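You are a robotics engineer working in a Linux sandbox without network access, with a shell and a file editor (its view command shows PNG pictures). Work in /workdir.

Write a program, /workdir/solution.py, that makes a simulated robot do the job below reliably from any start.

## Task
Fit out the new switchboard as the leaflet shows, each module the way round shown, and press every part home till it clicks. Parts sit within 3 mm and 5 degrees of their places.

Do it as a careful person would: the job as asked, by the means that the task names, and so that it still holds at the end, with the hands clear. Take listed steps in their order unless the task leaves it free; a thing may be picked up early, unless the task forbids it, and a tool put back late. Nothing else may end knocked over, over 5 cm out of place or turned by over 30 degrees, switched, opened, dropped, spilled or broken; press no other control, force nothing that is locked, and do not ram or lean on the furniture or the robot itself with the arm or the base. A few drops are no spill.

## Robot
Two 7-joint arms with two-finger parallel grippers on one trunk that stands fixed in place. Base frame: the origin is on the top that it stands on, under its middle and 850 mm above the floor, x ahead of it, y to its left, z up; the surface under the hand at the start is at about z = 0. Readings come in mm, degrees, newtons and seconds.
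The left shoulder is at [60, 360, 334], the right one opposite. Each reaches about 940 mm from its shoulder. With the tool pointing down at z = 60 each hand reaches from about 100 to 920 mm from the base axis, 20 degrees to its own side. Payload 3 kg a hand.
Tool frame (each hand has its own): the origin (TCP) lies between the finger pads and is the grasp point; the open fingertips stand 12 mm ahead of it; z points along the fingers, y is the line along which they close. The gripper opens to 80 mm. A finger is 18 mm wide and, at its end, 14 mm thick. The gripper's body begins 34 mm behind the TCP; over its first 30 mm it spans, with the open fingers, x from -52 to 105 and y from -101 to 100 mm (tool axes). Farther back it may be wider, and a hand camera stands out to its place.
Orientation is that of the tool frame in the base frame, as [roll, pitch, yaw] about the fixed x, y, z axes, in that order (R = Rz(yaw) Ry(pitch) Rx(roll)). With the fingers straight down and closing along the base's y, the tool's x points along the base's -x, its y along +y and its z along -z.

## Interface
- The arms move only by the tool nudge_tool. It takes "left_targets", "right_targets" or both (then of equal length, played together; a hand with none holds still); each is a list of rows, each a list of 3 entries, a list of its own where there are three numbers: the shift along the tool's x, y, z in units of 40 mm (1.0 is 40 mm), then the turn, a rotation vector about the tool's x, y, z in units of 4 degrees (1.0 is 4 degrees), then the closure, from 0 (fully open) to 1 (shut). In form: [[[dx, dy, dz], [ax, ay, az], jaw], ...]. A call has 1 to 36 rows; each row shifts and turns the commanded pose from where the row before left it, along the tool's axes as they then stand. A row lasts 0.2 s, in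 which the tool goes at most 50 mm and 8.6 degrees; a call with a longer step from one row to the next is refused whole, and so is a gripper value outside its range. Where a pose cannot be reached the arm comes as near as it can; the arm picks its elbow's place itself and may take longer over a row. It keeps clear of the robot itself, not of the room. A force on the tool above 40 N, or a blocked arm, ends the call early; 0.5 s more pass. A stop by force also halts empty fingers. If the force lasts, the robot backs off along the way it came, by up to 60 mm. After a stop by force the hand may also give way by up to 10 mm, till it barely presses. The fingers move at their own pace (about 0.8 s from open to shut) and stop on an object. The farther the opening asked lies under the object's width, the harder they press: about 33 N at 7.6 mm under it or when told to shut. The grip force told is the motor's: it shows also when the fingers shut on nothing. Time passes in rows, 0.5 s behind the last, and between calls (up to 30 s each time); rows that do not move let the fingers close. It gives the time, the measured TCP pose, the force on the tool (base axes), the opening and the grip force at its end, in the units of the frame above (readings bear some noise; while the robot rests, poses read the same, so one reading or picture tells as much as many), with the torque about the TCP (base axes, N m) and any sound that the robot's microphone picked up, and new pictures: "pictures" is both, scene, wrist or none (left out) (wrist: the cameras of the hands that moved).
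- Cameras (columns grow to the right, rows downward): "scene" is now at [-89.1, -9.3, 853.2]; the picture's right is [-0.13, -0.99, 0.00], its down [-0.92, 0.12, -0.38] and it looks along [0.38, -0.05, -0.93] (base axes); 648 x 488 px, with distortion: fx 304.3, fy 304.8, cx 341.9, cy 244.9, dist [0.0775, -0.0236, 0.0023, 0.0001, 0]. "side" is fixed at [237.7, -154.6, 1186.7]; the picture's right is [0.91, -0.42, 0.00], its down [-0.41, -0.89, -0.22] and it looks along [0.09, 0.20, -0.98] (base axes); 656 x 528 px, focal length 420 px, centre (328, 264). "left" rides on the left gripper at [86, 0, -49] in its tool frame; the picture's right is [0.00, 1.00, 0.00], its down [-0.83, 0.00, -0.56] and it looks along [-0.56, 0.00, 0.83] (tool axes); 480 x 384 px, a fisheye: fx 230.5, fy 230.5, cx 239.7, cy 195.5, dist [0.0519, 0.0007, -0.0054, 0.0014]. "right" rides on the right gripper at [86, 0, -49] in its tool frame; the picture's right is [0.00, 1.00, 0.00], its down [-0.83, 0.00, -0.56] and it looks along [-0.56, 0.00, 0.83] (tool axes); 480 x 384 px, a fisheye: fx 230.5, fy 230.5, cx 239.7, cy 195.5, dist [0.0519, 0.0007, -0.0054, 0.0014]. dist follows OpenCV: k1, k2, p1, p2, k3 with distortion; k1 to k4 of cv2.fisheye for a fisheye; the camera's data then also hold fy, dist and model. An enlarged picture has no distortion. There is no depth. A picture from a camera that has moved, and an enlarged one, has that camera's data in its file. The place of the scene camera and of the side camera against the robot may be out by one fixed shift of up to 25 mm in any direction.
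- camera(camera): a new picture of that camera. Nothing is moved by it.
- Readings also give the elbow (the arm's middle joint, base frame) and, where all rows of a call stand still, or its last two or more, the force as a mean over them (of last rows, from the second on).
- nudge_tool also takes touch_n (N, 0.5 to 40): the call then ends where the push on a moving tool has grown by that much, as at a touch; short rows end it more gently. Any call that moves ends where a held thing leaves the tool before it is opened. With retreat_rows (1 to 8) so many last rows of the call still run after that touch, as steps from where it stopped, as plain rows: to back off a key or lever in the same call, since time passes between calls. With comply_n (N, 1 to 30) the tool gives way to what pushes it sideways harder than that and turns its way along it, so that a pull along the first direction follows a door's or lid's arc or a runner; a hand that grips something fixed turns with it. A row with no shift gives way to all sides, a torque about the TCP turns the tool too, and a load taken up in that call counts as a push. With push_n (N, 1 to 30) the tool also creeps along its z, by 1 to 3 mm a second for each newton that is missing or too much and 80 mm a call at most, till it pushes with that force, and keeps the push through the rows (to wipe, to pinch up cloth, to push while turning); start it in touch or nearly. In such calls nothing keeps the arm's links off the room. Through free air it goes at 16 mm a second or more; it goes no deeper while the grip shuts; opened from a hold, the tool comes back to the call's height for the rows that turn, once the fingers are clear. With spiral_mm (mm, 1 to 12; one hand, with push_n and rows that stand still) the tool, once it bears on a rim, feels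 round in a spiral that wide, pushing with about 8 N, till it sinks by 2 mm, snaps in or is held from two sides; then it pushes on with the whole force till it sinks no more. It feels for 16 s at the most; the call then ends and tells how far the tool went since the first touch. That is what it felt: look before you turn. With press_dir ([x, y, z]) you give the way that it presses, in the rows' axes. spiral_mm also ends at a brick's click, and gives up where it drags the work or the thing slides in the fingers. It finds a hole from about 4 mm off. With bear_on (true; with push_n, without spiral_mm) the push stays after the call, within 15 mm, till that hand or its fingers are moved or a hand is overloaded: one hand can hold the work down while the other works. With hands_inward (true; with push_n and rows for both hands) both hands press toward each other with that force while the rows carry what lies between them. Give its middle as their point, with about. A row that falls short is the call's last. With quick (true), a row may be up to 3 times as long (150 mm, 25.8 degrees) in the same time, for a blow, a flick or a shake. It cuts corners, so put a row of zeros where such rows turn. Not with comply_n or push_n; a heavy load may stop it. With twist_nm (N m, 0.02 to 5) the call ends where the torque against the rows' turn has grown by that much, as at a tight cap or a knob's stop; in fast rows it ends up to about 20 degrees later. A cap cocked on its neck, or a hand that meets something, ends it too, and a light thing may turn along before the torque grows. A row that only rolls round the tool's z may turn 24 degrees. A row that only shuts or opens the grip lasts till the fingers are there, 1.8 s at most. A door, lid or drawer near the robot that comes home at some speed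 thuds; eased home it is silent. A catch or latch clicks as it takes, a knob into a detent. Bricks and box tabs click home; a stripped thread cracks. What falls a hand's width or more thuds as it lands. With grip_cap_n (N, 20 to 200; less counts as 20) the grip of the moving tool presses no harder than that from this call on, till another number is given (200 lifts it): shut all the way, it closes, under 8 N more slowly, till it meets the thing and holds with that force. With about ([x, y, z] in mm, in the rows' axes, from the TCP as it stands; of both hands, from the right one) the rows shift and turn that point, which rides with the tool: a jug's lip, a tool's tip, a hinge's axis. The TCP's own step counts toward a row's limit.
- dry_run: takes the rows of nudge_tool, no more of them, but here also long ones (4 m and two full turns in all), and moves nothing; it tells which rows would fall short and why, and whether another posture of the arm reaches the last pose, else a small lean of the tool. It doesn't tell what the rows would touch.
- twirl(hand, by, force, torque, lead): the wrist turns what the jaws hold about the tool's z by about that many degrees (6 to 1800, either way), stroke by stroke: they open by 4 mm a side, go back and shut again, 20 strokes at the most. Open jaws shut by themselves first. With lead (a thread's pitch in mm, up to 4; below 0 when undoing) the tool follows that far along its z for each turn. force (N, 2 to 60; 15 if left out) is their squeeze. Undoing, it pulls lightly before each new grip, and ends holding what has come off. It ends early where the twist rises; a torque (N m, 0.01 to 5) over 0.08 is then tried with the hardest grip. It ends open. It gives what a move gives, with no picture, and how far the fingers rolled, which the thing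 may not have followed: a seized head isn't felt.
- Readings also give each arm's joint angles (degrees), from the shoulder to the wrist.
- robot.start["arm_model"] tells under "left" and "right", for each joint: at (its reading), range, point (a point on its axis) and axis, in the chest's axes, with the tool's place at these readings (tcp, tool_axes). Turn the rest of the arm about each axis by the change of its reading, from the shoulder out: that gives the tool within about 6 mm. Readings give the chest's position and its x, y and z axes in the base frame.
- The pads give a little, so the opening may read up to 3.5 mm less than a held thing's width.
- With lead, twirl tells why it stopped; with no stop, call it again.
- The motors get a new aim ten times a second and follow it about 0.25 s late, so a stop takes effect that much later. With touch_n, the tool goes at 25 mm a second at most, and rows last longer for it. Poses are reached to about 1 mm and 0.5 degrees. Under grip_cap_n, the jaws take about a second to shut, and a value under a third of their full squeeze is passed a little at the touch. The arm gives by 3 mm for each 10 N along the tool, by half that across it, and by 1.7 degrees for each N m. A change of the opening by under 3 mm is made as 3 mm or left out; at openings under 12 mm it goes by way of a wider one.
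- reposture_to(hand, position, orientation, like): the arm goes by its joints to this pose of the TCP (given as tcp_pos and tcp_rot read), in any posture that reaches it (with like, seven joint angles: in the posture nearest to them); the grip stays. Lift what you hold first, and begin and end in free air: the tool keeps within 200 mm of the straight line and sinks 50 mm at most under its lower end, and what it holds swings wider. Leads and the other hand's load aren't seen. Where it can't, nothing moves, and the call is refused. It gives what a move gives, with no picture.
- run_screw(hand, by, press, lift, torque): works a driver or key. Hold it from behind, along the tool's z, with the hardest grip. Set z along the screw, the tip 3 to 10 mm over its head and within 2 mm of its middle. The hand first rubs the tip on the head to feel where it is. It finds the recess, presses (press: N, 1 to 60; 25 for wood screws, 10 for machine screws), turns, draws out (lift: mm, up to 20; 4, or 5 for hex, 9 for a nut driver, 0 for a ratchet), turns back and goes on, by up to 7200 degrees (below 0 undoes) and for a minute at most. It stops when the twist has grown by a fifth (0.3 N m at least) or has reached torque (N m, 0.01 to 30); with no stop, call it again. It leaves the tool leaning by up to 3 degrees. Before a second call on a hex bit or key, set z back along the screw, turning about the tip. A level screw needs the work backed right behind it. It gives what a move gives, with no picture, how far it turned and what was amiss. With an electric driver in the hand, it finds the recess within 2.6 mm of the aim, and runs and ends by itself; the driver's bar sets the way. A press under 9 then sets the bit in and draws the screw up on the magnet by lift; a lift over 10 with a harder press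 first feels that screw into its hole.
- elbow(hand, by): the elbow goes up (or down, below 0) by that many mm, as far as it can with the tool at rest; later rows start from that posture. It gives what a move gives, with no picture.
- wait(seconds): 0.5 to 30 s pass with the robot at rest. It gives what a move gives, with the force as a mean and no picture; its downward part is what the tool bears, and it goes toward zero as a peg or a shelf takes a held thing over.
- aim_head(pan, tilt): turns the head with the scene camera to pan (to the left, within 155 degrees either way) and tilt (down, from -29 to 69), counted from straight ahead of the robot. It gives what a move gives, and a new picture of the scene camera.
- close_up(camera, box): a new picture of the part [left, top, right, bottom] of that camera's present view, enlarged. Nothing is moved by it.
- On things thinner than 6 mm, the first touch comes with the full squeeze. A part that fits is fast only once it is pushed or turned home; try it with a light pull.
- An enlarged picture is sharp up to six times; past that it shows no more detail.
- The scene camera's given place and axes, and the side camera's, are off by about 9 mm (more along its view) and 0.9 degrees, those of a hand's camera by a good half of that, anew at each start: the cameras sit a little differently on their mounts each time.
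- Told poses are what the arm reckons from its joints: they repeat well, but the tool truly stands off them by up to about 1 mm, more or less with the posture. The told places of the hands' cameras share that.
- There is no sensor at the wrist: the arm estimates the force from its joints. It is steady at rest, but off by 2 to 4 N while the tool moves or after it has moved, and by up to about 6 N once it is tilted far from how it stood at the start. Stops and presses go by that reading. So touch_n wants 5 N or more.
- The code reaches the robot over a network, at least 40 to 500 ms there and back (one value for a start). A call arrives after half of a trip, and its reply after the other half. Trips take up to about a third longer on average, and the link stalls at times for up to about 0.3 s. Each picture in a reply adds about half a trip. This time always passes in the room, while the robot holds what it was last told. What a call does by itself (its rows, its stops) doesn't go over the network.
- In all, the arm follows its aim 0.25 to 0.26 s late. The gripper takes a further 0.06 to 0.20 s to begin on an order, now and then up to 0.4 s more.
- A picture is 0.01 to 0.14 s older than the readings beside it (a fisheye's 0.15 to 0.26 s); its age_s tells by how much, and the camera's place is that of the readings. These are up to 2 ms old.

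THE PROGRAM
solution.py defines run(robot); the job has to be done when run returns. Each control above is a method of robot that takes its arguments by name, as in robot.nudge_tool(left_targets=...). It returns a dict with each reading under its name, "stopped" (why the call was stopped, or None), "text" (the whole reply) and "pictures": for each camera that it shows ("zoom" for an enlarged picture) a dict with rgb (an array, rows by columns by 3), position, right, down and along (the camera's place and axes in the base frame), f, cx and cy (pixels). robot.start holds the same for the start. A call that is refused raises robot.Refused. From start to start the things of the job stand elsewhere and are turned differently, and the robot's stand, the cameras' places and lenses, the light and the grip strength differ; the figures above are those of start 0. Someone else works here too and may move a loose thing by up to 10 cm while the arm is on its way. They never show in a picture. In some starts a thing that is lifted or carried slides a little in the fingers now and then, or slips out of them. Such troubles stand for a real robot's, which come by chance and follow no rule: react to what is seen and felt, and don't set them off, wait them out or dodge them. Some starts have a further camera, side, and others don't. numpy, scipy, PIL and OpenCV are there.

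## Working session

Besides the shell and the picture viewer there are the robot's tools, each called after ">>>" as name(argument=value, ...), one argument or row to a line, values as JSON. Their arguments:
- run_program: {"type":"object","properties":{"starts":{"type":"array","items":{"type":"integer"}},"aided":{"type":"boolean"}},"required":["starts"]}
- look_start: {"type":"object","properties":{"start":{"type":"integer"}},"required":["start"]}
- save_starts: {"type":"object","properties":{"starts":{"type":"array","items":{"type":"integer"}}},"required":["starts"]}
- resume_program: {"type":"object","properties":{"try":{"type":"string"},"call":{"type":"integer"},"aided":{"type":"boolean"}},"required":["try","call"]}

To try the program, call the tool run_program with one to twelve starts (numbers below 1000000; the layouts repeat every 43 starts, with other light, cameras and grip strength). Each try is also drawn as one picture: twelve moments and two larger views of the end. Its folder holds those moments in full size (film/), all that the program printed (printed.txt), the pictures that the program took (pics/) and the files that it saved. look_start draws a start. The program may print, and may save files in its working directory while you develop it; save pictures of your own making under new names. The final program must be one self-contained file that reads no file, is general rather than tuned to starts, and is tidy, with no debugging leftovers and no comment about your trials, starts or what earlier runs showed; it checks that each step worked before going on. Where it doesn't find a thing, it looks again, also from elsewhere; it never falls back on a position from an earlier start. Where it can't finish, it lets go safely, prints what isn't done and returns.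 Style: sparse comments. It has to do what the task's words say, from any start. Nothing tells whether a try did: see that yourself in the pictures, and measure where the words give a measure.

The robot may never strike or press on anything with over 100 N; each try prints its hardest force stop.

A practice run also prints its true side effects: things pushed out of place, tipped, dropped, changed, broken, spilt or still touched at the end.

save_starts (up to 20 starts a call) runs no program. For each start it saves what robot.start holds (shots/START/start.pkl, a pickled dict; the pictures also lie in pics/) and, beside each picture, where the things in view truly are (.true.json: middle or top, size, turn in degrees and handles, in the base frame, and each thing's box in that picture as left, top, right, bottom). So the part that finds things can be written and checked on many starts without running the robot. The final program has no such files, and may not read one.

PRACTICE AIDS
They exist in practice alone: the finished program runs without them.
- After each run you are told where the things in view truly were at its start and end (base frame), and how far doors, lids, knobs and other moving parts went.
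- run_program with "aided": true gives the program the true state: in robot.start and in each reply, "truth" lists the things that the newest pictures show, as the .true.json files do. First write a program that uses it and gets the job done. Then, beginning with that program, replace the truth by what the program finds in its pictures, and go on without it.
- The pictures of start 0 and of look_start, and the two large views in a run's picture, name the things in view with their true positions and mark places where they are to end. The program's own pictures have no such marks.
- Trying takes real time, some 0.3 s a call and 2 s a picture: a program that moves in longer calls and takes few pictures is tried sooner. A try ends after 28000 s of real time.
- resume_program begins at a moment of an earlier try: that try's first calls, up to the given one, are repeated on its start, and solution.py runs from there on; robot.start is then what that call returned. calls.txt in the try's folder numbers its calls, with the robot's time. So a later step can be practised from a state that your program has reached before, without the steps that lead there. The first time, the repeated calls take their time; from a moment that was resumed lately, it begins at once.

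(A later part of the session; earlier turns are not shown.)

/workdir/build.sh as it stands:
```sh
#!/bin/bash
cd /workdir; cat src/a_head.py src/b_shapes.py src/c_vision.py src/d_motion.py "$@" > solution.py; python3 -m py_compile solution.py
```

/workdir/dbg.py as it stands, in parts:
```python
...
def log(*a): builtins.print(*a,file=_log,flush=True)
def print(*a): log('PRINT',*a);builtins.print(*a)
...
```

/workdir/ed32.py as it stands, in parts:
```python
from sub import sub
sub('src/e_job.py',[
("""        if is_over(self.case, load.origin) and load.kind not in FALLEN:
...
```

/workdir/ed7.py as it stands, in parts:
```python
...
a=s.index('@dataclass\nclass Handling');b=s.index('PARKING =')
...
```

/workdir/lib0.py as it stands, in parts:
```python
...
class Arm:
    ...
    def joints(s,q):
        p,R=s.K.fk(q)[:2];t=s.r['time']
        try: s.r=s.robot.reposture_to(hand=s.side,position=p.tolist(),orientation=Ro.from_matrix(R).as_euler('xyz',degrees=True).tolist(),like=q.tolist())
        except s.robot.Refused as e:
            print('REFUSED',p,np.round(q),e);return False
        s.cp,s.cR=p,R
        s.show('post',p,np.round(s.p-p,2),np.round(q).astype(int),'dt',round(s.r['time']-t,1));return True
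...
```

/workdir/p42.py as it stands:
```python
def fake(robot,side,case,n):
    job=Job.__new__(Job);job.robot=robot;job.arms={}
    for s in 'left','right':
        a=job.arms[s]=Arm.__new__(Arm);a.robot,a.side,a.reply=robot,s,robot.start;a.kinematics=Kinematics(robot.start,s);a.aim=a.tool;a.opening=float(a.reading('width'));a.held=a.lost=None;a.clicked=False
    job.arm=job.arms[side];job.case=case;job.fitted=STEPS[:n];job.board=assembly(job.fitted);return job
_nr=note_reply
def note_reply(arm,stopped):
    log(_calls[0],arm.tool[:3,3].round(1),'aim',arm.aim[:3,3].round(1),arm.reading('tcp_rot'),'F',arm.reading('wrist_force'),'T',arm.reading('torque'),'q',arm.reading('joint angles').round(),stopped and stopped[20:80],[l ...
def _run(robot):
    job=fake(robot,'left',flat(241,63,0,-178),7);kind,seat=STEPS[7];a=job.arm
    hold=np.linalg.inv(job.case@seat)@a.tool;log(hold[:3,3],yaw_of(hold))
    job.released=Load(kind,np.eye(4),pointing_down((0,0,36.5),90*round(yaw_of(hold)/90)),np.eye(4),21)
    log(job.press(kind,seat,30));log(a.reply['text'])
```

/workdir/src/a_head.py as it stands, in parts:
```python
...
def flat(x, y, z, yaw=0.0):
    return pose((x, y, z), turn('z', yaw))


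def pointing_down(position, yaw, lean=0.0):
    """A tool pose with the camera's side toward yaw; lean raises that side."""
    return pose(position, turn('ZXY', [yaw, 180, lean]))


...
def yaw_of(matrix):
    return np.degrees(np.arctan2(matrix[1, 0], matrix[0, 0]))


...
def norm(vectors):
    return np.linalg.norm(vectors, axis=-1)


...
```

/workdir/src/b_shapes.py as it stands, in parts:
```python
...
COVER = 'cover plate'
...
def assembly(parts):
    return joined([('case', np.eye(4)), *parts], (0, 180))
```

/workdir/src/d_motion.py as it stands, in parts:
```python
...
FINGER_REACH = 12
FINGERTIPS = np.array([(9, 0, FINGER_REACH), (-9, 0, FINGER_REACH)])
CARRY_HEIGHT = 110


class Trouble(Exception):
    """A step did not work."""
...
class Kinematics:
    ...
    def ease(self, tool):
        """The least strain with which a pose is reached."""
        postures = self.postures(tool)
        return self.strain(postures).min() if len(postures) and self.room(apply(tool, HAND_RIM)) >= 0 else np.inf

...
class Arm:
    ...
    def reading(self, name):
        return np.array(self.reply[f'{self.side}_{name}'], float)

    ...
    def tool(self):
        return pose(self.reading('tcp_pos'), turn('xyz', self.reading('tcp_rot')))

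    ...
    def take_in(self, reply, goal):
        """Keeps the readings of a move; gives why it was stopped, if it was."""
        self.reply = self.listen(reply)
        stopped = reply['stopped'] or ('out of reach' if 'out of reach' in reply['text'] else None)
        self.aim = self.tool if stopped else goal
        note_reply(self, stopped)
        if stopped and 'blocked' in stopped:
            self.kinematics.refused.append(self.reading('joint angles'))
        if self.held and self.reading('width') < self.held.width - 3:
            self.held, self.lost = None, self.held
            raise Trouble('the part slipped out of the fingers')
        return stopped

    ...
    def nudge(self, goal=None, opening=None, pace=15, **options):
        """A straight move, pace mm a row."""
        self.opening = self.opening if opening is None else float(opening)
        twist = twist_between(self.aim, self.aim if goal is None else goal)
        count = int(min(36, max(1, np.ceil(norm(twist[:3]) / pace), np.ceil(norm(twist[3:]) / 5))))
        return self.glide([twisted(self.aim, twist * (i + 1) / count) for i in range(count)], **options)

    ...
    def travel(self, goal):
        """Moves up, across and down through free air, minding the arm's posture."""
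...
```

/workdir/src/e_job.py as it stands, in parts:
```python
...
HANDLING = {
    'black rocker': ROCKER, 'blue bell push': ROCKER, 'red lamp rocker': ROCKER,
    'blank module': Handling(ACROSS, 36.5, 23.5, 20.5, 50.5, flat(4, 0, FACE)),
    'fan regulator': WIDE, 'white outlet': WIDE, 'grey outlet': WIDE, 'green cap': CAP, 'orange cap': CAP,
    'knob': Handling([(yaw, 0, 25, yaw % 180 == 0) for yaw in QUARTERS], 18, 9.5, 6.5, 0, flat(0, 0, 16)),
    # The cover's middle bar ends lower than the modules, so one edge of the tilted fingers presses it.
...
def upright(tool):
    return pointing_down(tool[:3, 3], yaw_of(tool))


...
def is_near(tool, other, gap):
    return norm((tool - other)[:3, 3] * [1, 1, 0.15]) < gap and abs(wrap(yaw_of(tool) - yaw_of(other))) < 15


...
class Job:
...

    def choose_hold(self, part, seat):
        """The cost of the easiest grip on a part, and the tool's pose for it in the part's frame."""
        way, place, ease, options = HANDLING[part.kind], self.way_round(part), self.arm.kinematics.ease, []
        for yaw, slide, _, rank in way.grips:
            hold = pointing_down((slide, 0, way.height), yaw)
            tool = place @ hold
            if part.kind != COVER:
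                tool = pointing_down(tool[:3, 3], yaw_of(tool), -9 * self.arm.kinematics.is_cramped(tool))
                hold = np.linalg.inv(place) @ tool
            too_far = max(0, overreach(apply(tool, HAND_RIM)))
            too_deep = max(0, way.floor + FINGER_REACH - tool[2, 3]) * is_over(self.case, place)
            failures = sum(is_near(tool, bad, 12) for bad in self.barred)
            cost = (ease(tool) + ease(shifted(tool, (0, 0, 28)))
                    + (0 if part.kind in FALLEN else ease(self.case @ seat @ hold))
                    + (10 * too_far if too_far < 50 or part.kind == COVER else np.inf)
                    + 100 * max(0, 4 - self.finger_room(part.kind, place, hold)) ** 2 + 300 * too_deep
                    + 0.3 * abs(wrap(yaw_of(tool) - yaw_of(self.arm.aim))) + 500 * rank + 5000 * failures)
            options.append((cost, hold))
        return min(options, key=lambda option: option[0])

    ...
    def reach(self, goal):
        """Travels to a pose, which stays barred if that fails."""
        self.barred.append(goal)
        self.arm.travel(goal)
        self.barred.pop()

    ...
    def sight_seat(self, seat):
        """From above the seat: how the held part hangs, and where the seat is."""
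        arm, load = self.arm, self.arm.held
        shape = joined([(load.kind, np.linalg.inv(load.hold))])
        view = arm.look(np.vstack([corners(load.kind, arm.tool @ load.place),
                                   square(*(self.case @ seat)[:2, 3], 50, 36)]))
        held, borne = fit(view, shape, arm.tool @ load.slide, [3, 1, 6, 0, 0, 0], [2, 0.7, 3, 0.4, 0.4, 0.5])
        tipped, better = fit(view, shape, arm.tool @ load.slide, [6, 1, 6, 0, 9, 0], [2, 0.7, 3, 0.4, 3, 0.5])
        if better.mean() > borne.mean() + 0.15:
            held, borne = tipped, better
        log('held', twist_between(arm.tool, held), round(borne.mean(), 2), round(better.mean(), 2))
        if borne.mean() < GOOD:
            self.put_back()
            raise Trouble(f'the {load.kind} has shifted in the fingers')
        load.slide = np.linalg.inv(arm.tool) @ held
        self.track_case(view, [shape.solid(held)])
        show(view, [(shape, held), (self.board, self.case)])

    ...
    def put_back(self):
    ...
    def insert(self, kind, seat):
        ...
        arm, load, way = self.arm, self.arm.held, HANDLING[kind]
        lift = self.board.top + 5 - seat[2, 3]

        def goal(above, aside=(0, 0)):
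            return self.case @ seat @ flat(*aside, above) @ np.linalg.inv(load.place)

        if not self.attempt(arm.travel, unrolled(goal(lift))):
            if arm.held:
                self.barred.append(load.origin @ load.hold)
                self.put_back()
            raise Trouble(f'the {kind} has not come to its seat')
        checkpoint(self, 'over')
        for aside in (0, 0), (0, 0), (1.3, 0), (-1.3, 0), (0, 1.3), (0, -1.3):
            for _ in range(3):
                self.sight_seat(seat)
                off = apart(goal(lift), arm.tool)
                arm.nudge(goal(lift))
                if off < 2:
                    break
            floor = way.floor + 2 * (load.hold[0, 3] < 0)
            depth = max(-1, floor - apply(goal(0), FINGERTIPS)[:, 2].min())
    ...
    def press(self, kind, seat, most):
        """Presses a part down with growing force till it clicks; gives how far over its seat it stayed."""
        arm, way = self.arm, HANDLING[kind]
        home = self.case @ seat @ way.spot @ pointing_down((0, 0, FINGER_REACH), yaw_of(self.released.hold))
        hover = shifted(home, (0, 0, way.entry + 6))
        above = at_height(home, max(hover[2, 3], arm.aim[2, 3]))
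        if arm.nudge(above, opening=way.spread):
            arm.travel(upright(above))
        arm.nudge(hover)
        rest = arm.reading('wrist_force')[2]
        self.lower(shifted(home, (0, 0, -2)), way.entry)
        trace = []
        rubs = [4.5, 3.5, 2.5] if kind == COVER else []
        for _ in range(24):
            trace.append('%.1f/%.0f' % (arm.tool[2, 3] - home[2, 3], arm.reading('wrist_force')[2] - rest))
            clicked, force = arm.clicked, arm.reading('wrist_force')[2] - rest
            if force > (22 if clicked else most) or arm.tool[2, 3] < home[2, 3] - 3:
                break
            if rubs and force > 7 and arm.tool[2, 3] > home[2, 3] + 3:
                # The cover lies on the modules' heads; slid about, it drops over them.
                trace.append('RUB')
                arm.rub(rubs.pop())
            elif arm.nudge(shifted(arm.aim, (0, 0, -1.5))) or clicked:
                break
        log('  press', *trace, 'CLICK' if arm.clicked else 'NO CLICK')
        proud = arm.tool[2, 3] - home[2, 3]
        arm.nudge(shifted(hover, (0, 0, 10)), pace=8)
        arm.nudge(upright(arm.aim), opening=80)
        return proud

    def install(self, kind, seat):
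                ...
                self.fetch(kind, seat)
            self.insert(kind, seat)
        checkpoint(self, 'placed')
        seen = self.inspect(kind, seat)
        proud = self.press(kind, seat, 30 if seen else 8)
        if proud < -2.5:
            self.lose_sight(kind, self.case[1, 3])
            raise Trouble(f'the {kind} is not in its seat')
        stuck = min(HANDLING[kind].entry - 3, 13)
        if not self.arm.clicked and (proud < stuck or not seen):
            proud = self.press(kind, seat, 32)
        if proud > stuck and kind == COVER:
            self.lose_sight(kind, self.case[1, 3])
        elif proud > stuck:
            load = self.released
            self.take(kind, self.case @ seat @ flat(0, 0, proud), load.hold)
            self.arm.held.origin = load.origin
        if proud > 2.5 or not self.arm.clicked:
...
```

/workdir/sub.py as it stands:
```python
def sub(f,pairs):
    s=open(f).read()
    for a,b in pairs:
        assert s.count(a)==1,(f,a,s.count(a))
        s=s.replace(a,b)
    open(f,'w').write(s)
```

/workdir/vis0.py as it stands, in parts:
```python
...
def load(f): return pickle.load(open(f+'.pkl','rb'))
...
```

```bash
cd /workdir && cp -r src src_bak062 && cat > ed33.py <<'E'
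from sub import sub
sub('src/d_motion.py',[
("""        stopped = reply['stopped'] or ('out of reach' if 'out of reach' in reply['text'] else None)
""","""        stalled = norm((goal - self.tool)[:3, 3]) > 6 + GIVE * norm(self.reading('wrist_force'))
        stopped = reply['stopped'] or ('out of reach' if stalled or 'out of reach' in reply['text'] else None)
"""),
("CARRY_HEIGHT = 110\n","CARRY_HEIGHT = 110\nGIVE = 0.35     # mm for each newton on the tool\n"),
])
sub('src/e_job.py',[
("""            failures = sum(is_near(tool, bad, 12) for bad in self.barred)
""",""),
("500 * rank + 5000 * failures)","500 * rank + 5000 * self.failures(tool))"),
("""    def choose_hold(self, part, seat):
""","""    def failures(self, tool):
        return sum(is_near(tool, bad, 12) for bad in self.barred)

    def choose_hold(self, part, seat):
"""),
("""        else:
            self.put_back()
        raise Trouble(f'the {kind} does not go in')
""","""        else:
            self.barred.append(load.origin @ load.hold)
            self.put_back()
        raise Trouble(f'the {kind} does not go in')
"""),
("""        home = self.case @ seat @ way.spot @ pointing_down((0, 0, FINGER_REACH), yaw_of(self.released.hold))
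""","""        home = self.case @ seat @ way.spot @ pointing_down((0, 0, FINGER_REACH), yaw_of(self.released.hold))
        about_face = home @ flat(0, 0, 0, 180)
        if self.failures(about_face) < self.failures(home) and arm.kinematics.ease(about_face) < np.inf:
            home = about_face
"""),
("""        if arm.nudge(above, opening=way.spread):
            arm.travel(upright(above))
        arm.nudge(hover)
""","""        if not is_near(above, arm.aim, 100) or self.failures(home) or arm.nudge(above, opening=way.spread):
            self.reach(upright(above))
        arm.nudge(hover, opening=way.spread)
"""),
("""        proud = arm.tool[2, 3] - home[2, 3]
""","""        proud = arm.tool[2, 3] - home[2, 3]
        if not arm.clicked and force < most:
            self.barred.append(home)
"""),
("        stuck = min(HANDLING[kind].entry - 3, 13)\n","        stuck = 3 if kind == COVER else min(HANDLING[kind].entry - 3, 13)\n"),
])
E
python3 ed33.py && python3 - <<'E'
s=open('/workdir/p42.py').read()
s=s.replace("job.board=assembly(job.fitted);return job","job.board=assembly(job.fitted);job.barred=[];return job")
s=s.replace("if 'heard' in l])","if not l.startswith(('time','left','right','chest'))])")
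s=s.replace("log(job.press(kind,seat,30));log(a.reply['text'])","log(job.press(kind,seat,30));log(job.press(kind,seat,32))")
open('/workdir/p42.py','w').write(s)
E
./build.sh src/e_job.py dbg.py p42.py
```

```text
(no output)
```

>>> resume_program(
  try="062_start42",
  call=506,
)

```text
start 42: the program ran to its end; ended at 954 s after 28 calls; force stops 0; side effects: none; picture: runs/064_start42/film.png
truly, at the start (base frame, mm): switchboard case middle [241.0, 67.0, 18.0], turned -178.0 degrees; black rocker middle [232.0, 367.0, 23.0], turned -83.0 degrees; black rocker middle [222.0, 446.0, 23.0], turned -83.0 degrees; blue bell push middle [246.0, 248.0, 23.0], turned -83.0 degrees; blank module middle [237.0, 327.0, 21.0], turned -83.0 degrees; fan regulator middle [308.0, 356.0, 25.0], turned -83.0 degrees; white outlet module middle [318.0, 277.0, 21.0], turned -83.0 degrees; black rocker middle [242.0, 287.0, 23.0], turned -83.0 degrees; red lamp rocker middle [227.0, 407.0, 23.0], turned -83.0 degrees; grey outlet module middle [298.0, 435.0, 21.0], turned -83.0 degrees; black fan knob middle [373.0, 364.0, 12.0], turned -83.0 degrees; green safety cap middle [363.0, 443.0, 17.0], turned -83.0 degrees; cover plate middle [264.0, -293.0, 20.0], turned -87.0 degrees; orange safety cap middle [383.0, 285.0, 17.0], turned -83.0 degrees; switchboard leaflet middle [544.0, 15.0, 133.0], turned -91.0 degrees; ceiling light switch middle [638.0, 424.0, 265.0], turned to 7.0 degrees (shut -7.0, open 7.0)
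truly, at the end (base frame, mm): switchboard case middle [241.0, 63.0, 18.0], turned -178.0 degrees; black rocker middle [276.0, 31.0, 31.0], turned -178.0 degrees; black rocker middle [298.0, 32.0, 31.0], turned -178.0 degrees; blue bell push middle [253.0, 31.0, 31.0], turned -178.0 degrees; blank module middle [231.0, 30.0, 29.0], turned -179.0 degrees; fan regulator middle [197.0, 30.0, 33.0], turned -178.0 degrees; white outlet module middle [285.0, 96.0, 30.0], turned -178.0 degrees; black rocker middle [251.0, 94.0, 31.0], turned -178.0 degrees; red lamp rocker middle [229.0, 94.0, 32.0], turned -178.0 degrees; grey outlet module middle [298.0, 435.0, 21.0], turned -83.0 degrees; black fan knob middle [373.0, 364.0, 12.0], turned -83.0 degrees; green safety cap middle [363.0, 443.0, 17.0], turned -83.0 degrees; cover plate middle [264.0, -293.0, 20.0], turned -87.0 degrees; orange safety cap middle [383.0, 285.0, 17.0], turned -83.0 degrees; kettle lid middle [423.0, -666.0, 185.0], turned to -0.0 degrees (shut 0.0, open 80.0); brown tray middle [300.0, 355.0, 6.0], turned -83.0 degrees
truly, parts that move: ceiling light switch turns from -7 (shut) to 7 (open) degrees: 7 at the start, 7 to 7 on the way, 7 at the end; kettle lid turns from 0 (shut) to 80 (open) degrees: -0 at the start, -0 to -0 on the way, -0 at the end
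```

```bash
cd /workdir; cut -c1-330 runs/064_start42/log.txt | sed 's/ T \[[^]]*\]//'
```

```text
[-0.36  0.1  76.  ] 89.4
1 [224.2 101.6  90. ] aim [224.4 101.4  89.7] [179.8  -0.2 -88.1] F [ 1.7 -3.   3.7] q [ 106.   -7.  -56.  172.  -24.   13. -195.] None []
2 [224.  101.3  90.2] aim [224.4 101.4  89.7] [179.8  -0.1 -88.1] F [ 1.4 -2.5  3.1] q [ 106.   -7.  -56.  172.  -24.   13. -195.] None []
3 [223.9 101.8  82. ] aim [224.4 101.4  81.7] [179.8  -0.1 -88.1] F [-0.2 -2.1  5.1] q [ 110.   -4.  -58.  172.  -16.   10. -200.] None []
4 [224.3 101.   70.8] aim [224.3 101.   70.8] [179.9  -0.2 -88.2] F [ 0.9 -3.   7.5] q [ 163.   -5. -114.  171.  -28.    8. -191.]  []
  lower end [-0.1  -0.44 12.6 ] [ 0.9 -3.   7.5] 0.0 
5 [224.3 101.   70.8] aim [224.3 101.   69.3] [179.9  -0.2 -88.2] F [ 0.8 -3.1  7.3] q [ 163.   -5. -114.  171.  -28.    8. -191.] None []
6 [224.3 101.   70.8] aim [224.3 101.   67.8] [179.9  -0.2 -88.2] F [ 0.9 -3.1  7.1] q [ 163.   -5. -114.  171.  -28.    8. -191.] None []
7 [224.3 101.   70.8] aim [224.3 101.   66.3] [179.9  -0.2 -88.2] F [ 0.8 -2.9  7.1] q [ 163.   -5. -114.  171.  -28.    8. -191.] None []
8 [224.3 101.   70.8] aim [224.3 101.   64.8] [179.9  -0.2 -88.2] F [ 0.8 -2.9  7.1] q [ 163.   -5. -114.  171.  -28.    8. -191.] None []
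9 [224.3 101.1  70.8] aim [224.3 101.   63.3] [179.9  -0.2 -88.2] F [ 0.7 -2.9  6.8] q [ 163.   -5. -114.  171.  -28.    8. -191.] None []
10 [224.3 101.1  70.8] aim [224.3 101.1  70.8] [179.9  -0.2 -88.2] F [ 1.  -3.   6.8] q [ 163.   -5. -114.  171.  -28.    8. -191.]  []
  press 10.6/4 10.6/4 10.6/4 10.6/4 10.6/4 10.6/4 NO CLICK
11 [224.1 102.1  99. ] aim [224.4 101.4  99.7] [179.9  -0.2 -88.1] F [-0.6 -1.1  1.8] q [ 114.  -14.  -69.  170.  -42.   19. -183.] None []
12 [223.9 102.   98.9] aim [224.4 101.4  99.7] [-179.7   -0.1  -88.2] F [-0.9 -1.2  1.6] q [ 114.  -13.  -69.  170.  -42.   19. -182.] None []
10.599999999999994
13 [223.9 102.  109.9] aim [224.1 101.8 110. ] [-180.    -0.1  -31.3] F [-1.9 -1.3  1.8] q [ 105.  -16.  -59.  171.  -39.   22. -127.] None []
14 [224.1 101.8 109.8] aim [224.2 101.6 110. ] [-179.9   -0.2   25.6] F [-0.6 -0.2  2.2] q [103. -15. -56. 171. -36.  21. -72.] None []
15 [224.3 101.8 109.8] aim [224.4 101.5 110. ] [179.9  -0.2  82.7] F [-2.2 -3.8  3.3] q [102. -14. -55. 171. -35.  21. -16.] None []
16 [224.2 101.3  99.5] aim [224.4 101.4  99.7] [179.9  -0.2  91.9] F [ 1.4 -2.6  4.1] q [106. -11. -58. 171. -33.  18.  -8.] None []
17 [224.3 101.2  89.7] aim [224.4 101.4  89.7] [179.9   0.2  91.8] F [ 0.2 -3.8  2.2] q [110.  -7. -61. 171. -28.  13. -12.] None []
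18 [224.  101.5  81.6] aim [224.4 101.4  81.7] [180.    0.2  91.8] F [-1.4 -1.6  5. ] q [116.  -4. -64. 172. -19.  10. -18.] None []
19 [224.5 101.5  68.1] aim [224.5 101.5  68.1] [179.9   0.2  91.8] F [ 1.6 -0.6  2.4] q [120.   4. -54. 170.  28.   8. -50.] ft hand): the force on the tool changed by as much as was as ["stopped in row 9 (left hand): the force on the tool changed by as much as was asked; the commanded pose now lies on the row
  lower end [0.1  0.06 9.9 ] [ 1.6 -0.6  2.4] 0.0 ft hand): the force on the tool changed by as much as was asked; the c
20 [225.  101.5  67.1] aim [224.5 101.5  66.6] [179.9   0.2  91.8] F [ 0.1 -0.7  3. ] q [118.   5. -52. 170.  30.   8. -52.] None []
21 [224.7 101.5  66.4] aim [224.5 101.5  65.1] [179.8   0.4  91.8] F [-0.4  5.2 21.2] q [117.   5. -50. 170.  32.   7. -53.] None []
22 [224.6 101.6  65.3] aim [224.5 101.5  63.6] [179.8   0.4  91.8] F [-0.5  5.6 19.1] q [115.   6. -48. 170.  34.   7. -55.] None []
23 [224.5 101.8  63.6] aim [224.5 101.5  62.1] [179.8   0.4  91.8] F [ 0.4  4.3 16.5] q [113.   6. -45. 170.  37.   7. -57.] None []
24 [224.8 101.7  62.2] aim [224.5 101.5  60.6] [179.9   0.3  91.8] F [ 2.5  4.6 16.8] q [112.   7. -44. 169.  39.   7. -58.] None []
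25 [224.8 101.9  61.2] aim [224.5 101.5  59.1] [179.8   0.3  91.8] F [ 1.3  4.  17.1] q [111.   7. -42. 169.  40.   7. -59.] None ['heard: snap']
26 [224.8 101.9  61.1] aim [224.5 101.5  57.6] [179.8   0.4  91.8] F [ 1.5  5.5 24.6] q [110.   7. -41. 169.  41.   7. -60.] None []
  press 7.9/0 6.9/1 6.2/19 5.1/17 3.4/14 2.0/15 1.0/15 CLICK
27 [224.2 101.4  99.5] aim [224.4 101.4  99.7] [-179.8   -0.1   91.9] F [-1.7 -2.3  0.5] q [106. -11. -59. 171. -32.  18.  -9.] None []
28 [224.2 101.3  99.5] aim [224.4 101.4  99.7] [-179.7   -0.1   92.4] F [-1.2 -2.1  0.2] q [106. -11. -59. 171. -32.  18.  -9.] None []
0.8999999999999986
END calls 28
```

```bash
cd /workdir && cat > js.py <<'E'
import glob,re,numpy as np
R=[]
for f in sorted(glob.glob('runs/05[4-7]_start*/joints.txt')):
    for l in open(f):
        v=re.findall(r'\[([^\]]*)\]',l);p=np.array(v[0].split(),float);q=np.array(v[1].split(),float)
        R.append((f[5:-11],int(l.split()[0]),p,q))
Q=np.array([r[3] for r in R]);print(len(Q))
for a in 75,90,120,150,160: print(a,(abs(Q[:,0])>a).mean().round(3),(abs(Q[:,2])>a).mean().round(3))
last=None
for r in R:
    if max(abs(r[3][0]),abs(r[3][2]))>158:
        if last is None or last[0]!=r[0] or r[1]-last[1]>12: print(*r)
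        last=r
E
python3 js.py | head -70
```

```text
6042
75 0.083 0.042
90 0.049 0.038
120 0.008 0.018
150 0.0 0.0
160 0.0 0.0
```

```bash
cd /workdir && sed -i 's/>158/>118/' js.py && python3 js.py | head -50
```

```text
6042
75 0.083 0.042
90 0.049 0.038
120 0.008 0.018
150 0.0 0.0
160 0.0 0.0
054_start112 220 [242.  -9.  89.] [125.  16. -54. 152.  36.  22.  96.]
054_start112 344 [299.  32.  76.] [119.  21. -56. 151.  26.  23.  99.]
054_start112 399 [280.  52.  67.] [-52. -25. 119. 154.  61.  25.  70.]
054_start17 342 [268.  14.  90.] [-56. -16. 122. 153.  38.  22.  85.]
054_start17 382 [250.  21.  76.] [-48. -21. 120. 154.  29.  23.  98.]
054_start17 427 [223.  42.  65.] [-43. -22. 119. 158.  60.  22. -17.]
054_start96 197 [243. -14.  89.] [122.  16. -52. 151.  34.  22.  95.]
054_start96 242 [225.  -8.  76.] [134.  23. -58. 151.  29.  26. 105.]
054_start96 367 [280.  29.  76.] [125.  21. -58. 153.  28.  23.  97.]
054_start96 467 [261.  50.  66.] [-49. -24. 119. 155.  60.  24.  70.]
054_start96 506 [234.  61.  59.] [-45. -23. 120. 159.  65.  22. -20.]
055_start114 294 [252.   7.  89.] [120.  13. -52. 154.  30.  21. -66.]
055_start114 402 [313. 185.  73.] [128.  19. -76. 166.  64.  20.  81.]
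055_start115 597 [234.  13.  65.] [-46. -26. 121. 152.  60.  26.  88.]
056_start122 239 [313. 215.  72.] [ 128.   17.  -80.  169.   64.   18. -104.]
056_start130 112 [249.  42.  64.] [-47. -25. 119. 155.  62.  25.  87.]
056_start130 622 [220. -14.  76.] [135.  23. -58. 151.  52.  25. 101.]
056_start131 602 [230.  26.  85.] [123.  17. -50. 151.  -6.  20.  14.]
057_start122 235 [313. 214.  72.] [ 128.   17.  -80.  169.   64.   18. -104.]
057_start136 208 [194. -17.  75.] [-43. -21. 124. 152.  25.  23. 100.]
057_start136 275 [314. 234.  41.] [ -71.  -25.  120.  165.   85.   22. -122.]
057_start136 328 [256.  10.  76.] [-50. -23. 122. 152.  32.  22.  86.]
057_start136 374 [241.  26.  64.] [-44. -26. 120. 154.  43.  22.  79.]
057_start136 417 [219.  51.  62.] [ -45.  -19.  122.  159.   59.   19. -117.]
057_start139 348 [279.  32.  66.] [-51. -28. 121. 152.  42.  25.  87.]
057_start139 400 [261.  53.  68.] [-52. -20. 121. 157.  54.  21.  73.]
```

```bash
cd /workdir && cat > ed34.py <<'E'
from sub import sub
sub('src/e_job.py',[
("""        about_face = home @ flat(0, 0, 0, 180)
        if self.failures(about_face) < self.failures(home) and arm.kinematics.ease(about_face) < np.inf:
            home = about_face
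""",""),
("""        if not is_near(above, arm.aim, 100) or self.failures(home) or arm.nudge(above, opening=way.spread):
            self.reach(upright(above))
""","""        if self.failures(home) or arm.nudge(above, opening=way.spread):
            arm.travel(upright(hover))
"""),
("""        rest = arm.reading('wrist_force')[2]
""","""        rest, posture = arm.reading('wrist_force')[2], arm.reading('joint angles')
"""),
("""        if not arm.clicked and force < most:
            self.barred.append(home)
""","""        if not arm.clicked and force < most and proud > 0:
            # The arm has stalled at a joint's limit; the next press begins in another posture.
            self.barred.append(home)
            arm.kinematics.refused.append(posture)
"""),
])
E
python3 ed34.py; sed -i 's/log(job.press(kind,seat,32))/[log(job.press(kind,seat,32)) for _ in range(3) if not a.clicked]/' p42.py; ./build.sh src/e_job.py dbg.py p42.py
```

```text
(no output)
```

>>> resume_program(
  try="062_start42",
  call=506,
)

```text
start 42: the program ran to its end; ended at 962 s after 35 calls; force stops 0; side effects: none; picture: runs/065_start42/film.png
truly, at the start (base frame, mm): switchboard case middle [241.0, 67.0, 18.0], turned -178.0 degrees; black rocker middle [232.0, 367.0, 23.0], turned -83.0 degrees; black rocker middle [222.0, 446.0, 23.0], turned -83.0 degrees; blue bell push middle [246.0, 248.0, 23.0], turned -83.0 degrees; blank module middle [237.0, 327.0, 21.0], turned -83.0 degrees; fan regulator middle [308.0, 356.0, 25.0], turned -83.0 degrees; white outlet module middle [318.0, 277.0, 21.0], turned -83.0 degrees; black rocker middle [242.0, 287.0, 23.0], turned -83.0 degrees; red lamp rocker middle [227.0, 407.0, 23.0], turned -83.0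 degrees; grey outlet module middle [298.0, 435.0, 21.0], turned -83.0 degrees; black fan knob middle [373.0, 364.0, 12.0], turned -83.0 degrees; green safety cap middle [363.0, 443.0, 17.0], turned -83.0 degrees; cover plate middle [264.0, -293.0, 20.0], turned -87.0 degrees; orange safety cap middle [383.0, 285.0, 17.0], turned -83.0 degrees; switchboard leaflet middle [544.0, 15.0, 133.0], turned -91.0 degrees; ceiling light switch middle [638.0, 424.0, 265.0], turned to 7.0 degrees (shut -7.0, open 7.0)
truly, at the end (base frame, mm): switchboard case middle [241.0, 63.0, 18.0], turned -178.0 degrees; black rocker middle [276.0, 31.0, 31.0], turned -178.0 degrees; black rocker middle [298.0, 32.0, 31.0], turned -178.0 degrees; blue bell push middle [253.0, 31.0, 31.0], turned -178.0 degrees; blank module middle [231.0, 30.0, 29.0], turned -179.0 degrees; fan regulator middle [197.0, 30.0, 33.0], turned -178.0 degrees; white outlet module middle [285.0, 96.0, 30.0], turned -178.0 degrees; black rocker middle [251.0, 95.0, 31.0], turned -178.0 degrees; red lamp rocker middle [229.0, 94.0, 31.0], turned -178.0 degrees; grey outlet module middle [298.0, 435.0, 21.0], turned -83.0 degrees; black fan knob middle [373.0, 364.0, 12.0], turned -83.0 degrees; green safety cap middle [363.0, 443.0, 17.0], turned -83.0 degrees; cover plate middle [264.0, -293.0, 20.0], turned -87.0 degrees; orange safety cap middle [383.0, 285.0, 17.0], turned -83.0 degrees; kettle lid middle [423.0, -666.0, 185.0], turned to -0.0 degrees (shut 0.0, open 80.0); brown tray middle [300.0, 355.0, 6.0], turned -83.0 degrees
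truly, parts that move: ceiling light switch turns from -7 (shut) to 7 (open) degrees: 7 at the start, 7 to 7 on the way, 7 at the end; kettle lid turns from 0 (shut) to 80 (open) degrees: -0 at the start, -0 to -0 on the way, -0 at the end
```

```bash
cd /workdir; cut -c1-200 runs/065_start42/log.txt | sed 's/ T \[[^]]*\]//'; ./build.sh src/e_job.py dbg.py
```

```text
[-0.36  0.1  76.  ] 89.4
1 [224.1 101.7  90.4] aim [224.4 101.4  89.7] [-179.9   -0.3  -88.3] F [ 1.2 -2.5  3.4] q [ 105.   -7.  -55.  172.  -25.   13. -194.] None []
2 [224.1 101.7  90.4] aim [224.4 101.4  89.7] [-179.9   -0.2  -88.3] F [ 1.2 -2.8  3.5] q [ 105.   -7.  -55.  172.  -25.   13. -194.] None []
3 [224.1 101.6  82.1] aim [224.4 101.4  81.7] [180.   -0.2 -88.2] F [-0.5 -1.8  4.8] q [ 110.   -4.  -58.  172.  -17.   10. -199.] None []
4 [224.2 101.5  70.3] aim [224.2 101.5  70.3] [180.   -0.2 -88.3] F [-0.9 -2.4  1.7] q [ 164.   -5. -115.  171.  -30.    8. -190.]  []
  lower end [-0.2   0.06 12.1 ] [-0.9 -2.4  1.7] 0.0 
5 [224.2 101.6  70.3] aim [224.2 101.5  68.8] [-179.9   -0.2  -88.3] F [-1.  -2.4  1.6] q [ 164.   -5. -115.  171.  -30.    8. -190.] None []
6 [224.2 101.5  70.3] aim [224.2 101.5  67.3] [-179.9   -0.2  -88.3] F [-0.8 -2.3  1.6] q [ 164.   -5. -115.  171.  -30.    8. -190.] None []
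7 [224.2 101.5  70.3] aim [224.2 101.5  65.8] [-179.9   -0.2  -88.3] F [-1.  -2.3  1.6] q [ 164.   -5. -115.  171.  -30.    8. -190.] None []
8 [224.2 101.5  70.3] aim [224.2 101.5  64.3] [-179.9   -0.2  -88.3] F [-0.8 -2.4  1.7] q [ 164.   -5. -115.  171.  -30.    8. -190.] None []
9 [224.2 101.5  70.3] aim [224.2 101.5  70.3] [-179.9   -0.2  -88.3] F [-0.9 -2.5  1.5] q [ 164.   -5. -115.  171.  -30.    8. -190.]  []
  press 10.1/-2 10.1/-2 10.1/-2 10.1/-2 10.1/-2 NO CLICK
10 [225.3 101.8  99.4] aim [224.4 101.4  99.7] [179.8   0.  -87.8] F [-1.5 -0.4  3.1] q [ 115.  -14.  -70.  170.  -41.   20. -183.] None []
11 [224.6 101.5  99.2] aim [224.4 101.4  99.7] [179.8   0.  -87.8] F [-1.8 -0.7  4.1] q [ 115.  -14.  -70.  170.  -41.   20. -183.] None []
10.099999999999994
12 [248.7  83.  114.4] aim [248.7  83.1 114.5] [179.9   0.1 -79.4] F [ 0.2 -1.2  0.8] q [ 118.  -16.  -72.  166.  -39.   24. -177.] None []
13 [296.8  46.5 123.5] aim [297.   46.1 123.5] [-180.    -0.2  -62.6] F [-2.4 -0.4  1. ] q [ 104.   -1.  -52.  158.   -3.   23. -188.] None []
14 [304.8  40.1 124.4] aim [305.  40. 125.] [-180.    -0.1  -60. ] F [-3.  -1.5  1.2] q [ 104.    0.  -52.  156.    1.   24. -188.] None []
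15 [296.7  46.4 123.3] aim [296.9  46.1 123.5] [-178.5   -8.1  -63. ] F [ 1.2 -3.1  1.7] q [  88.   -2.  -36.  163.   -5.   11. -186.] None []
16 [264.7  70.2 117.8] aim [264.7  70.7 117.5] [-174.5  -15.2  -74.8] F [ 0.8 -4.   3.1] q [  72.   -2.  -32.  168.  -60.   -3. -154.] None []
17 [239.9  89.8 113.6] aim [240.5  89.2 113. ] [-172.7  -14.4  -83.3] F [-0.4 -1.9  1. ] q [  80.   -3.  -42.  167.  -88.   -3. -137.] None []
18 [232.4  95.8 111.6] aim [232.5  95.3 111.5] [-172.4  -14.2  -85.9] F [-1.4 -3.   2.3] q [ 110.    3.  -68.  157. -130.   -9.  -91.] None []
19 [224.3 101.9  99.4] aim [224.4 101.4  99.8] [-175.8   -6.7  -88.3] F [ 0.7 -1.1  2.8] q [ 102.   13.  -55.  151. -140.  -18.  -78.] None []
20 [224.2 101.3  89.7] aim [224.4 101.4  89.7] [-179.8   -0.1  -88. ] F [ 0.6 -1.   2.3] q [  96.   20.  -47.  144. -145.  -26.  -69.] None []
21 [224.2 101.3  89.7] aim [224.4 101.4  89.7] [-179.9    0.   -88. ] F [ 0.6 -1.2  2.9] q [  96.   20.  -47.  144. -145.  -26.  -69.] None []
22 [224.1 101.3  81.2] aim [224.4 101.4  81.7] [-179.9    0.1  -88. ] F [ 1.5 -0.5  3.6] q [  94.   21.  -45.  144. -143.  -25.  -71.] None []
23 [224.4 101.3  68.1] aim [224.4 101.3  68.1] [-179.9    0.   -88. ] F [-0.7 -1.2  1.2] q [  90.   23.  -42.  144. -141.  -24.  -74.] eft hand): the force on the tool changed by
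  lower end [ 0.   -0.14  9.9 ] [-0.7 -1.2  1.2] 0.0 eft hand): the force on the tool changed by as much as was asked; the 
24 [224.4 101.2  67.4] aim [224.4 101.3  66.6] [-179.8    0.   -88. ] F [-0.8 -1.   5.1] q [  90.   23.  -41.  144. -140.  -23.  -74.] None []
25 [224.4 101.2  67.4] aim [224.4 101.3  65.1] [-179.9   -0.1  -88. ] F [-1.5 -0.8  9. ] q [  89.   23.  -41.  144. -140.  -23.  -75.] None []
26 [224.4 101.2  67.4] aim [224.4 101.3  63.6] [-179.9   -0.1  -88. ] F [-1.4  0.3 15.6] q [  89.   23.  -41.  144. -140.  -23.  -75.] None []
27 [224.5 101.2  67.3] aim [224.4 101.3  62.1] [-179.9   -0.1  -87.9] F [-1.6  0.7 18.3] q [  89.   23.  -41.  144. -140.  -23.  -75.] None []
28 [224.5 101.5  65.6] aim [224.4 101.3  60.6] [-179.9   -0.2  -87.9] F [-1.3  1.8 18.5] q [  89.   23.  -41.  144. -140.  -23.  -75.] None []
29 [224.6 101.7  63.2] aim [224.4 101.3  59.1] [-179.9   -0.1  -87.9] F [-1.3  1.1 14.6] q [  88.   23.  -40.  144. -139.  -23.  -76.] None []
30 [224.6 101.8  61.7] aim [224.4 101.3  57.6] [-179.9   -0.1  -87.9] F [-1.3  0.5 14.6] q [  88.   23.  -40.  144. -139.  -22.  -76.] None []
31 [224.6 101.8  61.7] aim [224.4 101.3  56.1] [-179.9   -0.2  -87.9] F [-1.6  1.1 19.1] q [  87.   23.  -39.  144. -139.  -22.  -76.] None []
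32 [224.7 101.8  61.6] aim [224.4 101.3  54.6] [-179.9   -0.3  -87.9] F [-1.6  2.2 25.5] q [  87.   23.  -39.  144. -139.  -22.  -77.] None []
33 [224.5 102.5  60.6] aim [224.4 101.3  53.1] [-179.9   -0.3  -87.9] F [-2.5  4.4 25.8] q [  87.   23.  -39.  144. -139.  -22.  -77.] None ['heard: snap']
  press 7.9/-2 7.2/2 7.2/6 7.2/13 7.1/15 5.4/16 3.0/12 1.5/12 1.5/16 1.4/23 0.4/23 CLICK
34 [224.1 101.5 100.2] aim [224.4 101.4  99.7] [-179.9    0.   -87.9] F [-1.3 -1.6  0.5] q [  98.   19.  -49.  143. -148.  -28.  -66.] None []
35 [223.9 101.3 100. ] aim [224.4 101.4  99.7] [179.7  -0.1 -88.1] F [-1.2 -1.   0.5] q [  98.   19.  -49.  143. -148.  -28.  -67.] None []
0.3999999999999986
END calls 35
```

>>> run_program(
  starts=[41,146],
)

```text
start 41: the program ran to its end; ended at 1120 s after 660 calls; force stops 1, the hardest at 42 N; side effects: none; picture: runs/066_start41/film.png
truly, at the start (base frame, mm): switchboard case middle [269.0, -17.0, 18.0], turned 156.0 degrees; black rocker middle [239.0, 291.0, 23.0], turned -91.0 degrees; black rocker middle [241.0, 371.0, 23.0], turned -91.0 degrees; blue bell push middle [236.0, 171.0, 23.0], turned -91.0 degrees; blank module middle [238.0, 251.0, 21.0], turned -91.0 degrees; fan regulator middle [319.0, 283.0, 25.0], turned -59.0 degrees; white outlet module middle [311.0, 190.0, 21.0], turned -91.0 degrees; black rocker middle [237.0, 211.0, 23.0], turned -91.0 degrees; red lamp rocker middle [240.0, 331.0, 23.0], turned -91.0 degrees; grey outlet module middle [314.0, 350.0, 21.0], turned -91.0 degrees; black fan knob middle [379.0, 268.0, 12.0], turned -91.0 degrees; green safety cap middle [380.0, 348.0, 17.0], turned -91.0 degrees; cover plate middle [284.0, -433.0, 20.0], turned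 -81.0 degrees; orange safety cap middle [377.0, 188.0, 17.0], turned -91.0 degrees; sink light switch middle [638.0, 300.0, 268.0], turned to -7.0 degrees (shut -7.0, open 7.0); ceiling light switch middle [638.0, 324.0, 265.0], turned to 7.0 degrees (shut -7.0, open 7.0)
truly, at the end (base frame, mm): switchboard case middle [270.0, -21.0, 18.0], turned 156.0 degrees; black rocker middle [293.0, 3.0, 31.0], turned 156.0 degrees; black rocker middle [288.0, -65.0, 31.0], turned 156.0 degrees; blue bell push middle [267.0, -56.0, 31.0], turned 156.0 degrees; blank module middle [247.0, -46.0, 29.0], turned 156.0 degrees; fan regulator middle [216.0, -33.0, 33.0], turned 157.0 degrees; white outlet module middle [324.0, -10.0, 29.0], turned 156.0 degrees; black rocker middle [308.0, -74.0, 31.0], turned 156.0 degrees; red lamp rocker middle [272.0, 12.0, 31.0], turned 156.0 degrees; grey outlet module middle [241.0, 26.0, 29.0], turned 156.0 degrees; black fan knob middle [216.0, -33.0, 53.0], turned 133.0 degrees; green safety cap middle [324.0, -10.0, 50.0], turned 156.0 degrees; cover plate middle [270.0, -21.0, 40.0], turned 156.0 degrees; orange safety cap middle [241.0, 26.0, 50.0], turned 156.0 degrees; kettle lid middle [419.0, -798.0, 185.0], turned to -0.0 degrees (shut 0.0, open 80.0); ceiling light switch middle [638.0, 324.0, 265.0], turned to 7.0 degrees (shut -7.0, open 7.0)
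truly, parts that move: sink light switch turns from -7 (shut) to 7 (open) degrees: -7 at the start, -7 to -7 on the way, -7 at the end; ceiling light switch turns from -7 (shut) to 7 (open) degrees: 7 at the start, 7 to 7 on the way, 7 at the end; right socket switch turns from -7 (shut) to 7 (open) degrees: -7 at the start, -7 to -7 on the way, -7 at the end; left socket switch turns from -7 (shut) to 7 (open) degrees: -7 at the start, -7 to -7 on the way, -7 at the end; kettle lid turns from 0 (shut) to 80 (open) degrees: -0 at the start, -0 to -0 on the way, -0 at the end
Every part has clicked home.

start 146: the program ran to its end; ended at 1256 s after 690 calls; force stops 0; side effects: none; picture: runs/066_start146/film.png
truly, at the start (base frame, mm): switchboard case middle [240.0, -10.0, 18.0], turned 143.0 degrees; black rocker middle [239.0, 335.0, 23.0], turned -90.0 degrees; black rocker middle [239.0, 415.0, 23.0], turned -90.0 degrees; blue bell push middle [239.0, 215.0, 23.0], turned -90.0 degrees; blank module middle [239.0, 295.0, 21.0], turned -90.0 degrees; fan regulator middle [313.0, 315.0, 25.0], turned -90.0 degrees; white outlet module middle [313.0, 235.0, 21.0], turned -90.0 degrees; black rocker middle [239.0, 255.0, 23.0], turned -90.0 degrees; red lamp rocker middle [239.0, 375.0, 23.0], turned -90.0 degrees; grey outlet module middle [313.0, 395.0, 21.0], turned -90.0 degrees; black fan knob middle [379.0, 315.0, 12.0], turned -90.0 degrees; green safety cap middle [379.0, 395.0, 17.0], turned -90.0 degrees; cover plate middle [291.0, -350.0, 20.0], turned -97.0 degrees; orange safety cap middle [379.0, 235.0, 17.0], turned -90.0 degrees; ceiling light switch middle [638.0, 374.0, 265.0], turned to 7.0 degrees (shut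 -7.0, open 7.0); sink light switch middle [638.0, 350.0, 268.0], turned to -7.0 degrees (shut -7.0, open 7.0)
truly, at the end (base frame, mm): switchboard case middle [240.0, -11.0, 18.0], turned 143.0 degrees; black rocker middle [268.0, 8.0, 31.0], turned 143.0 degrees; black rocker middle [247.0, -57.0, 31.0], turned 143.0 degrees; blue bell push middle [229.0, -43.0, 31.0], turned 143.0 degrees; blank module middle [212.0, -30.0, 29.0], turned 143.0 degrees; fan regulator middle [185.0, -9.0, 33.0], turned 143.0 degrees; white outlet module middle [295.0, -12.0, 29.0], turned 143.0 degrees; black rocker middle [265.0, -71.0, 31.0], turned 143.0 degrees; red lamp rocker middle [251.0, 21.0, 31.0], turned 143.0 degrees; grey outlet module middle [224.0, 42.0, 29.0], turned 143.0 degrees; black fan knob middle [185.0, -9.0, 53.0], turned 144.0 degrees; green safety cap middle [295.0, -12.0, 50.0], turned 143.0 degrees; cover plate middle [240.0, -11.0, 40.0], turned 143.0 degrees; orange safety cap middle [224.0, 42.0, 50.0], turned 143.0 degrees; kettle lid middle [453.0, -753.0, 185.0], turned to -0.0 degrees (shut 0.0, open 80.0); ceiling light switch middle [638.0, 374.0, 265.0], turned to 7.0 degrees (shut -7.0, open 7.0)
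truly, parts that move: ceiling light switch turns from -7 (shut) to 7 (open) degrees: 7 at the start, 7 to 7 on the way, 7 at the end; sink light switch turns from -7 (shut) to 7 (open) degrees: -7 at the start, -7 to -7 on the way, -7 at the end; right socket switch turns from -7 (shut) to 7 (open) degrees: -7 at the start, -7 to -7 on the way, -7 at the end; left socket switch turns from -7 (shut) to 7 (open) degrees: -7 at the start, -7 to -7 on the way, -7 at the end; kettle lid turns from 0 (shut) to 80 (open) degrees: -0 at the start, -0 to -0 on the way, -0 at the end
Every part has clicked home.
```

```bash
cd /workdir; awk '/===== cover/{f=1} /===== knob/{f=0} f' runs/066_start41/log.txt | cut -c1-250; grep -h "=====\|  press\|FORCE" runs/066_start146/log.txt | cut -c1-160
```

```text
===== cover plate t 798.6 call 459
[v046] [v047] [v048] calib [  0.38   2.38  -1.18   0.27   0.06   0.04 269.83 -20.9  155.99] [0.63, 0.66, 0.64] 0.3040356664582196
[v049] [v050] close cover plate [ 284.16 -433.24   16.46] 99.4 sup 0.97 ev 110 cost 79 hold 180
  lower end [ 0.16 -0.24  0.51] [2.7 1.4 0.6] 29.6 
  gripped 16.8 34.3
  -- over t 926.9 call 522
[v051] held [ 0.41  0.3   1.22  0.06 -3.18 -0.07] 0.73 0.84
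case [ 0.35  0.26 -0.02] 0.67
  lower end [-0.19  0.49 -0.18] [ 2.3 -0.2 -1.1] 16.8 
  reached 8.6 of 8.8
  -- placed t 934.4 call 528
[v052] inspect [ 0.13 -0.18  1.89 -0.1   0.09  0.05] 0.85
  lower end [-0.17 -0.02  3.69] [2.6 1.3 1.5] 0.0 ght hand): the force on the tool changed by as much as was asked; the 
   ! 537 [266. -29.  59.] w 0.0 ['heard: snap'] None
  press 1.7/2 1.5/8 1.4/11 1.4/13 0.2/18 CLICK
===== black rocker t 0.0 call 0
  press 8.3/2 8.0/4 8.0/8 7.7/13 7.2/15 6.2/17 6.2/20 2.5/14 1.8/16 0.5/16 CLICK
===== black rocker t 144.6 call 81
  press 8.3/1 8.0/5 7.9/7 7.5/12 6.6/15 6.4/17 4.0/14 3.1/16 1.5/14 1.3/20 -0.0/20 CLICK
===== blue bell push t 224.3 call 133
  press 13.9/1 13.3/0 12.8/3 11.2/4 10.0/5 8.5/5 8.0/6 7.8/10 7.3/13 6.8/14 5.6/14 2.4/11 1.8/13 1.4/18 1.3/20 -0.1/17 CLICK
===== blank module t 299.5 call 184
  press 8.3/3 8.1/5 8.0/9 7.4/14 6.1/15 4.9/15 3.6/13 2.6/16 0.7/15 CLICK
===== fan regulator t 380.9 call 235
  press 1.1/5 0.9/9 0.9/11 0.9/14 1.0/18 -0.1/19 CLICK
===== white outlet t 456.4 call 279
  press 1.2/2 1.0/8 1.0/9 0.9/13 0.9/18 0.8/20 -0.0/25 CLICK
===== black rocker t 519.1 call 317
  press 8.5/-0 8.1/4 8.1/7 7.7/11 7.2/14 5.4/14 4.2/14 2.5/16 1.4/15 1.2/22 -0.1/21 CLICK
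===== red lamp rocker t 592.1 call 366
  press 8.6/0 7.6/5 7.4/8 7.1/11 6.5/14 4.2/9 2.5/9 1.1/10 1.1/14 CLICK
===== grey outlet t 659.0 call 411
  press 0.9/4 0.8/10 0.7/14 0.7/18 -0.3/22 CLICK
===== cover plate t 888.0 call 479
  press 1.6/2 1.5/3 1.3/10 1.3/13 1.1/19 0.3/21 CLICK
===== knob t 1056.6 call 567
  press 1.2/4 1.1/7 1.0/11 1.0/14 0.8/21 0.0/22 CLICK
===== green cap t 1125.3 call 611
  press 1.9/-1 2.1/3 2.1/6 2.0/9 1.8/14 1.7/17 0.9/19 CLICK
===== orange cap t 1192.2 call 651
  press 2.4/-1 2.2/4 2.1/8 2.0/11 0.6/17 CLICK
```

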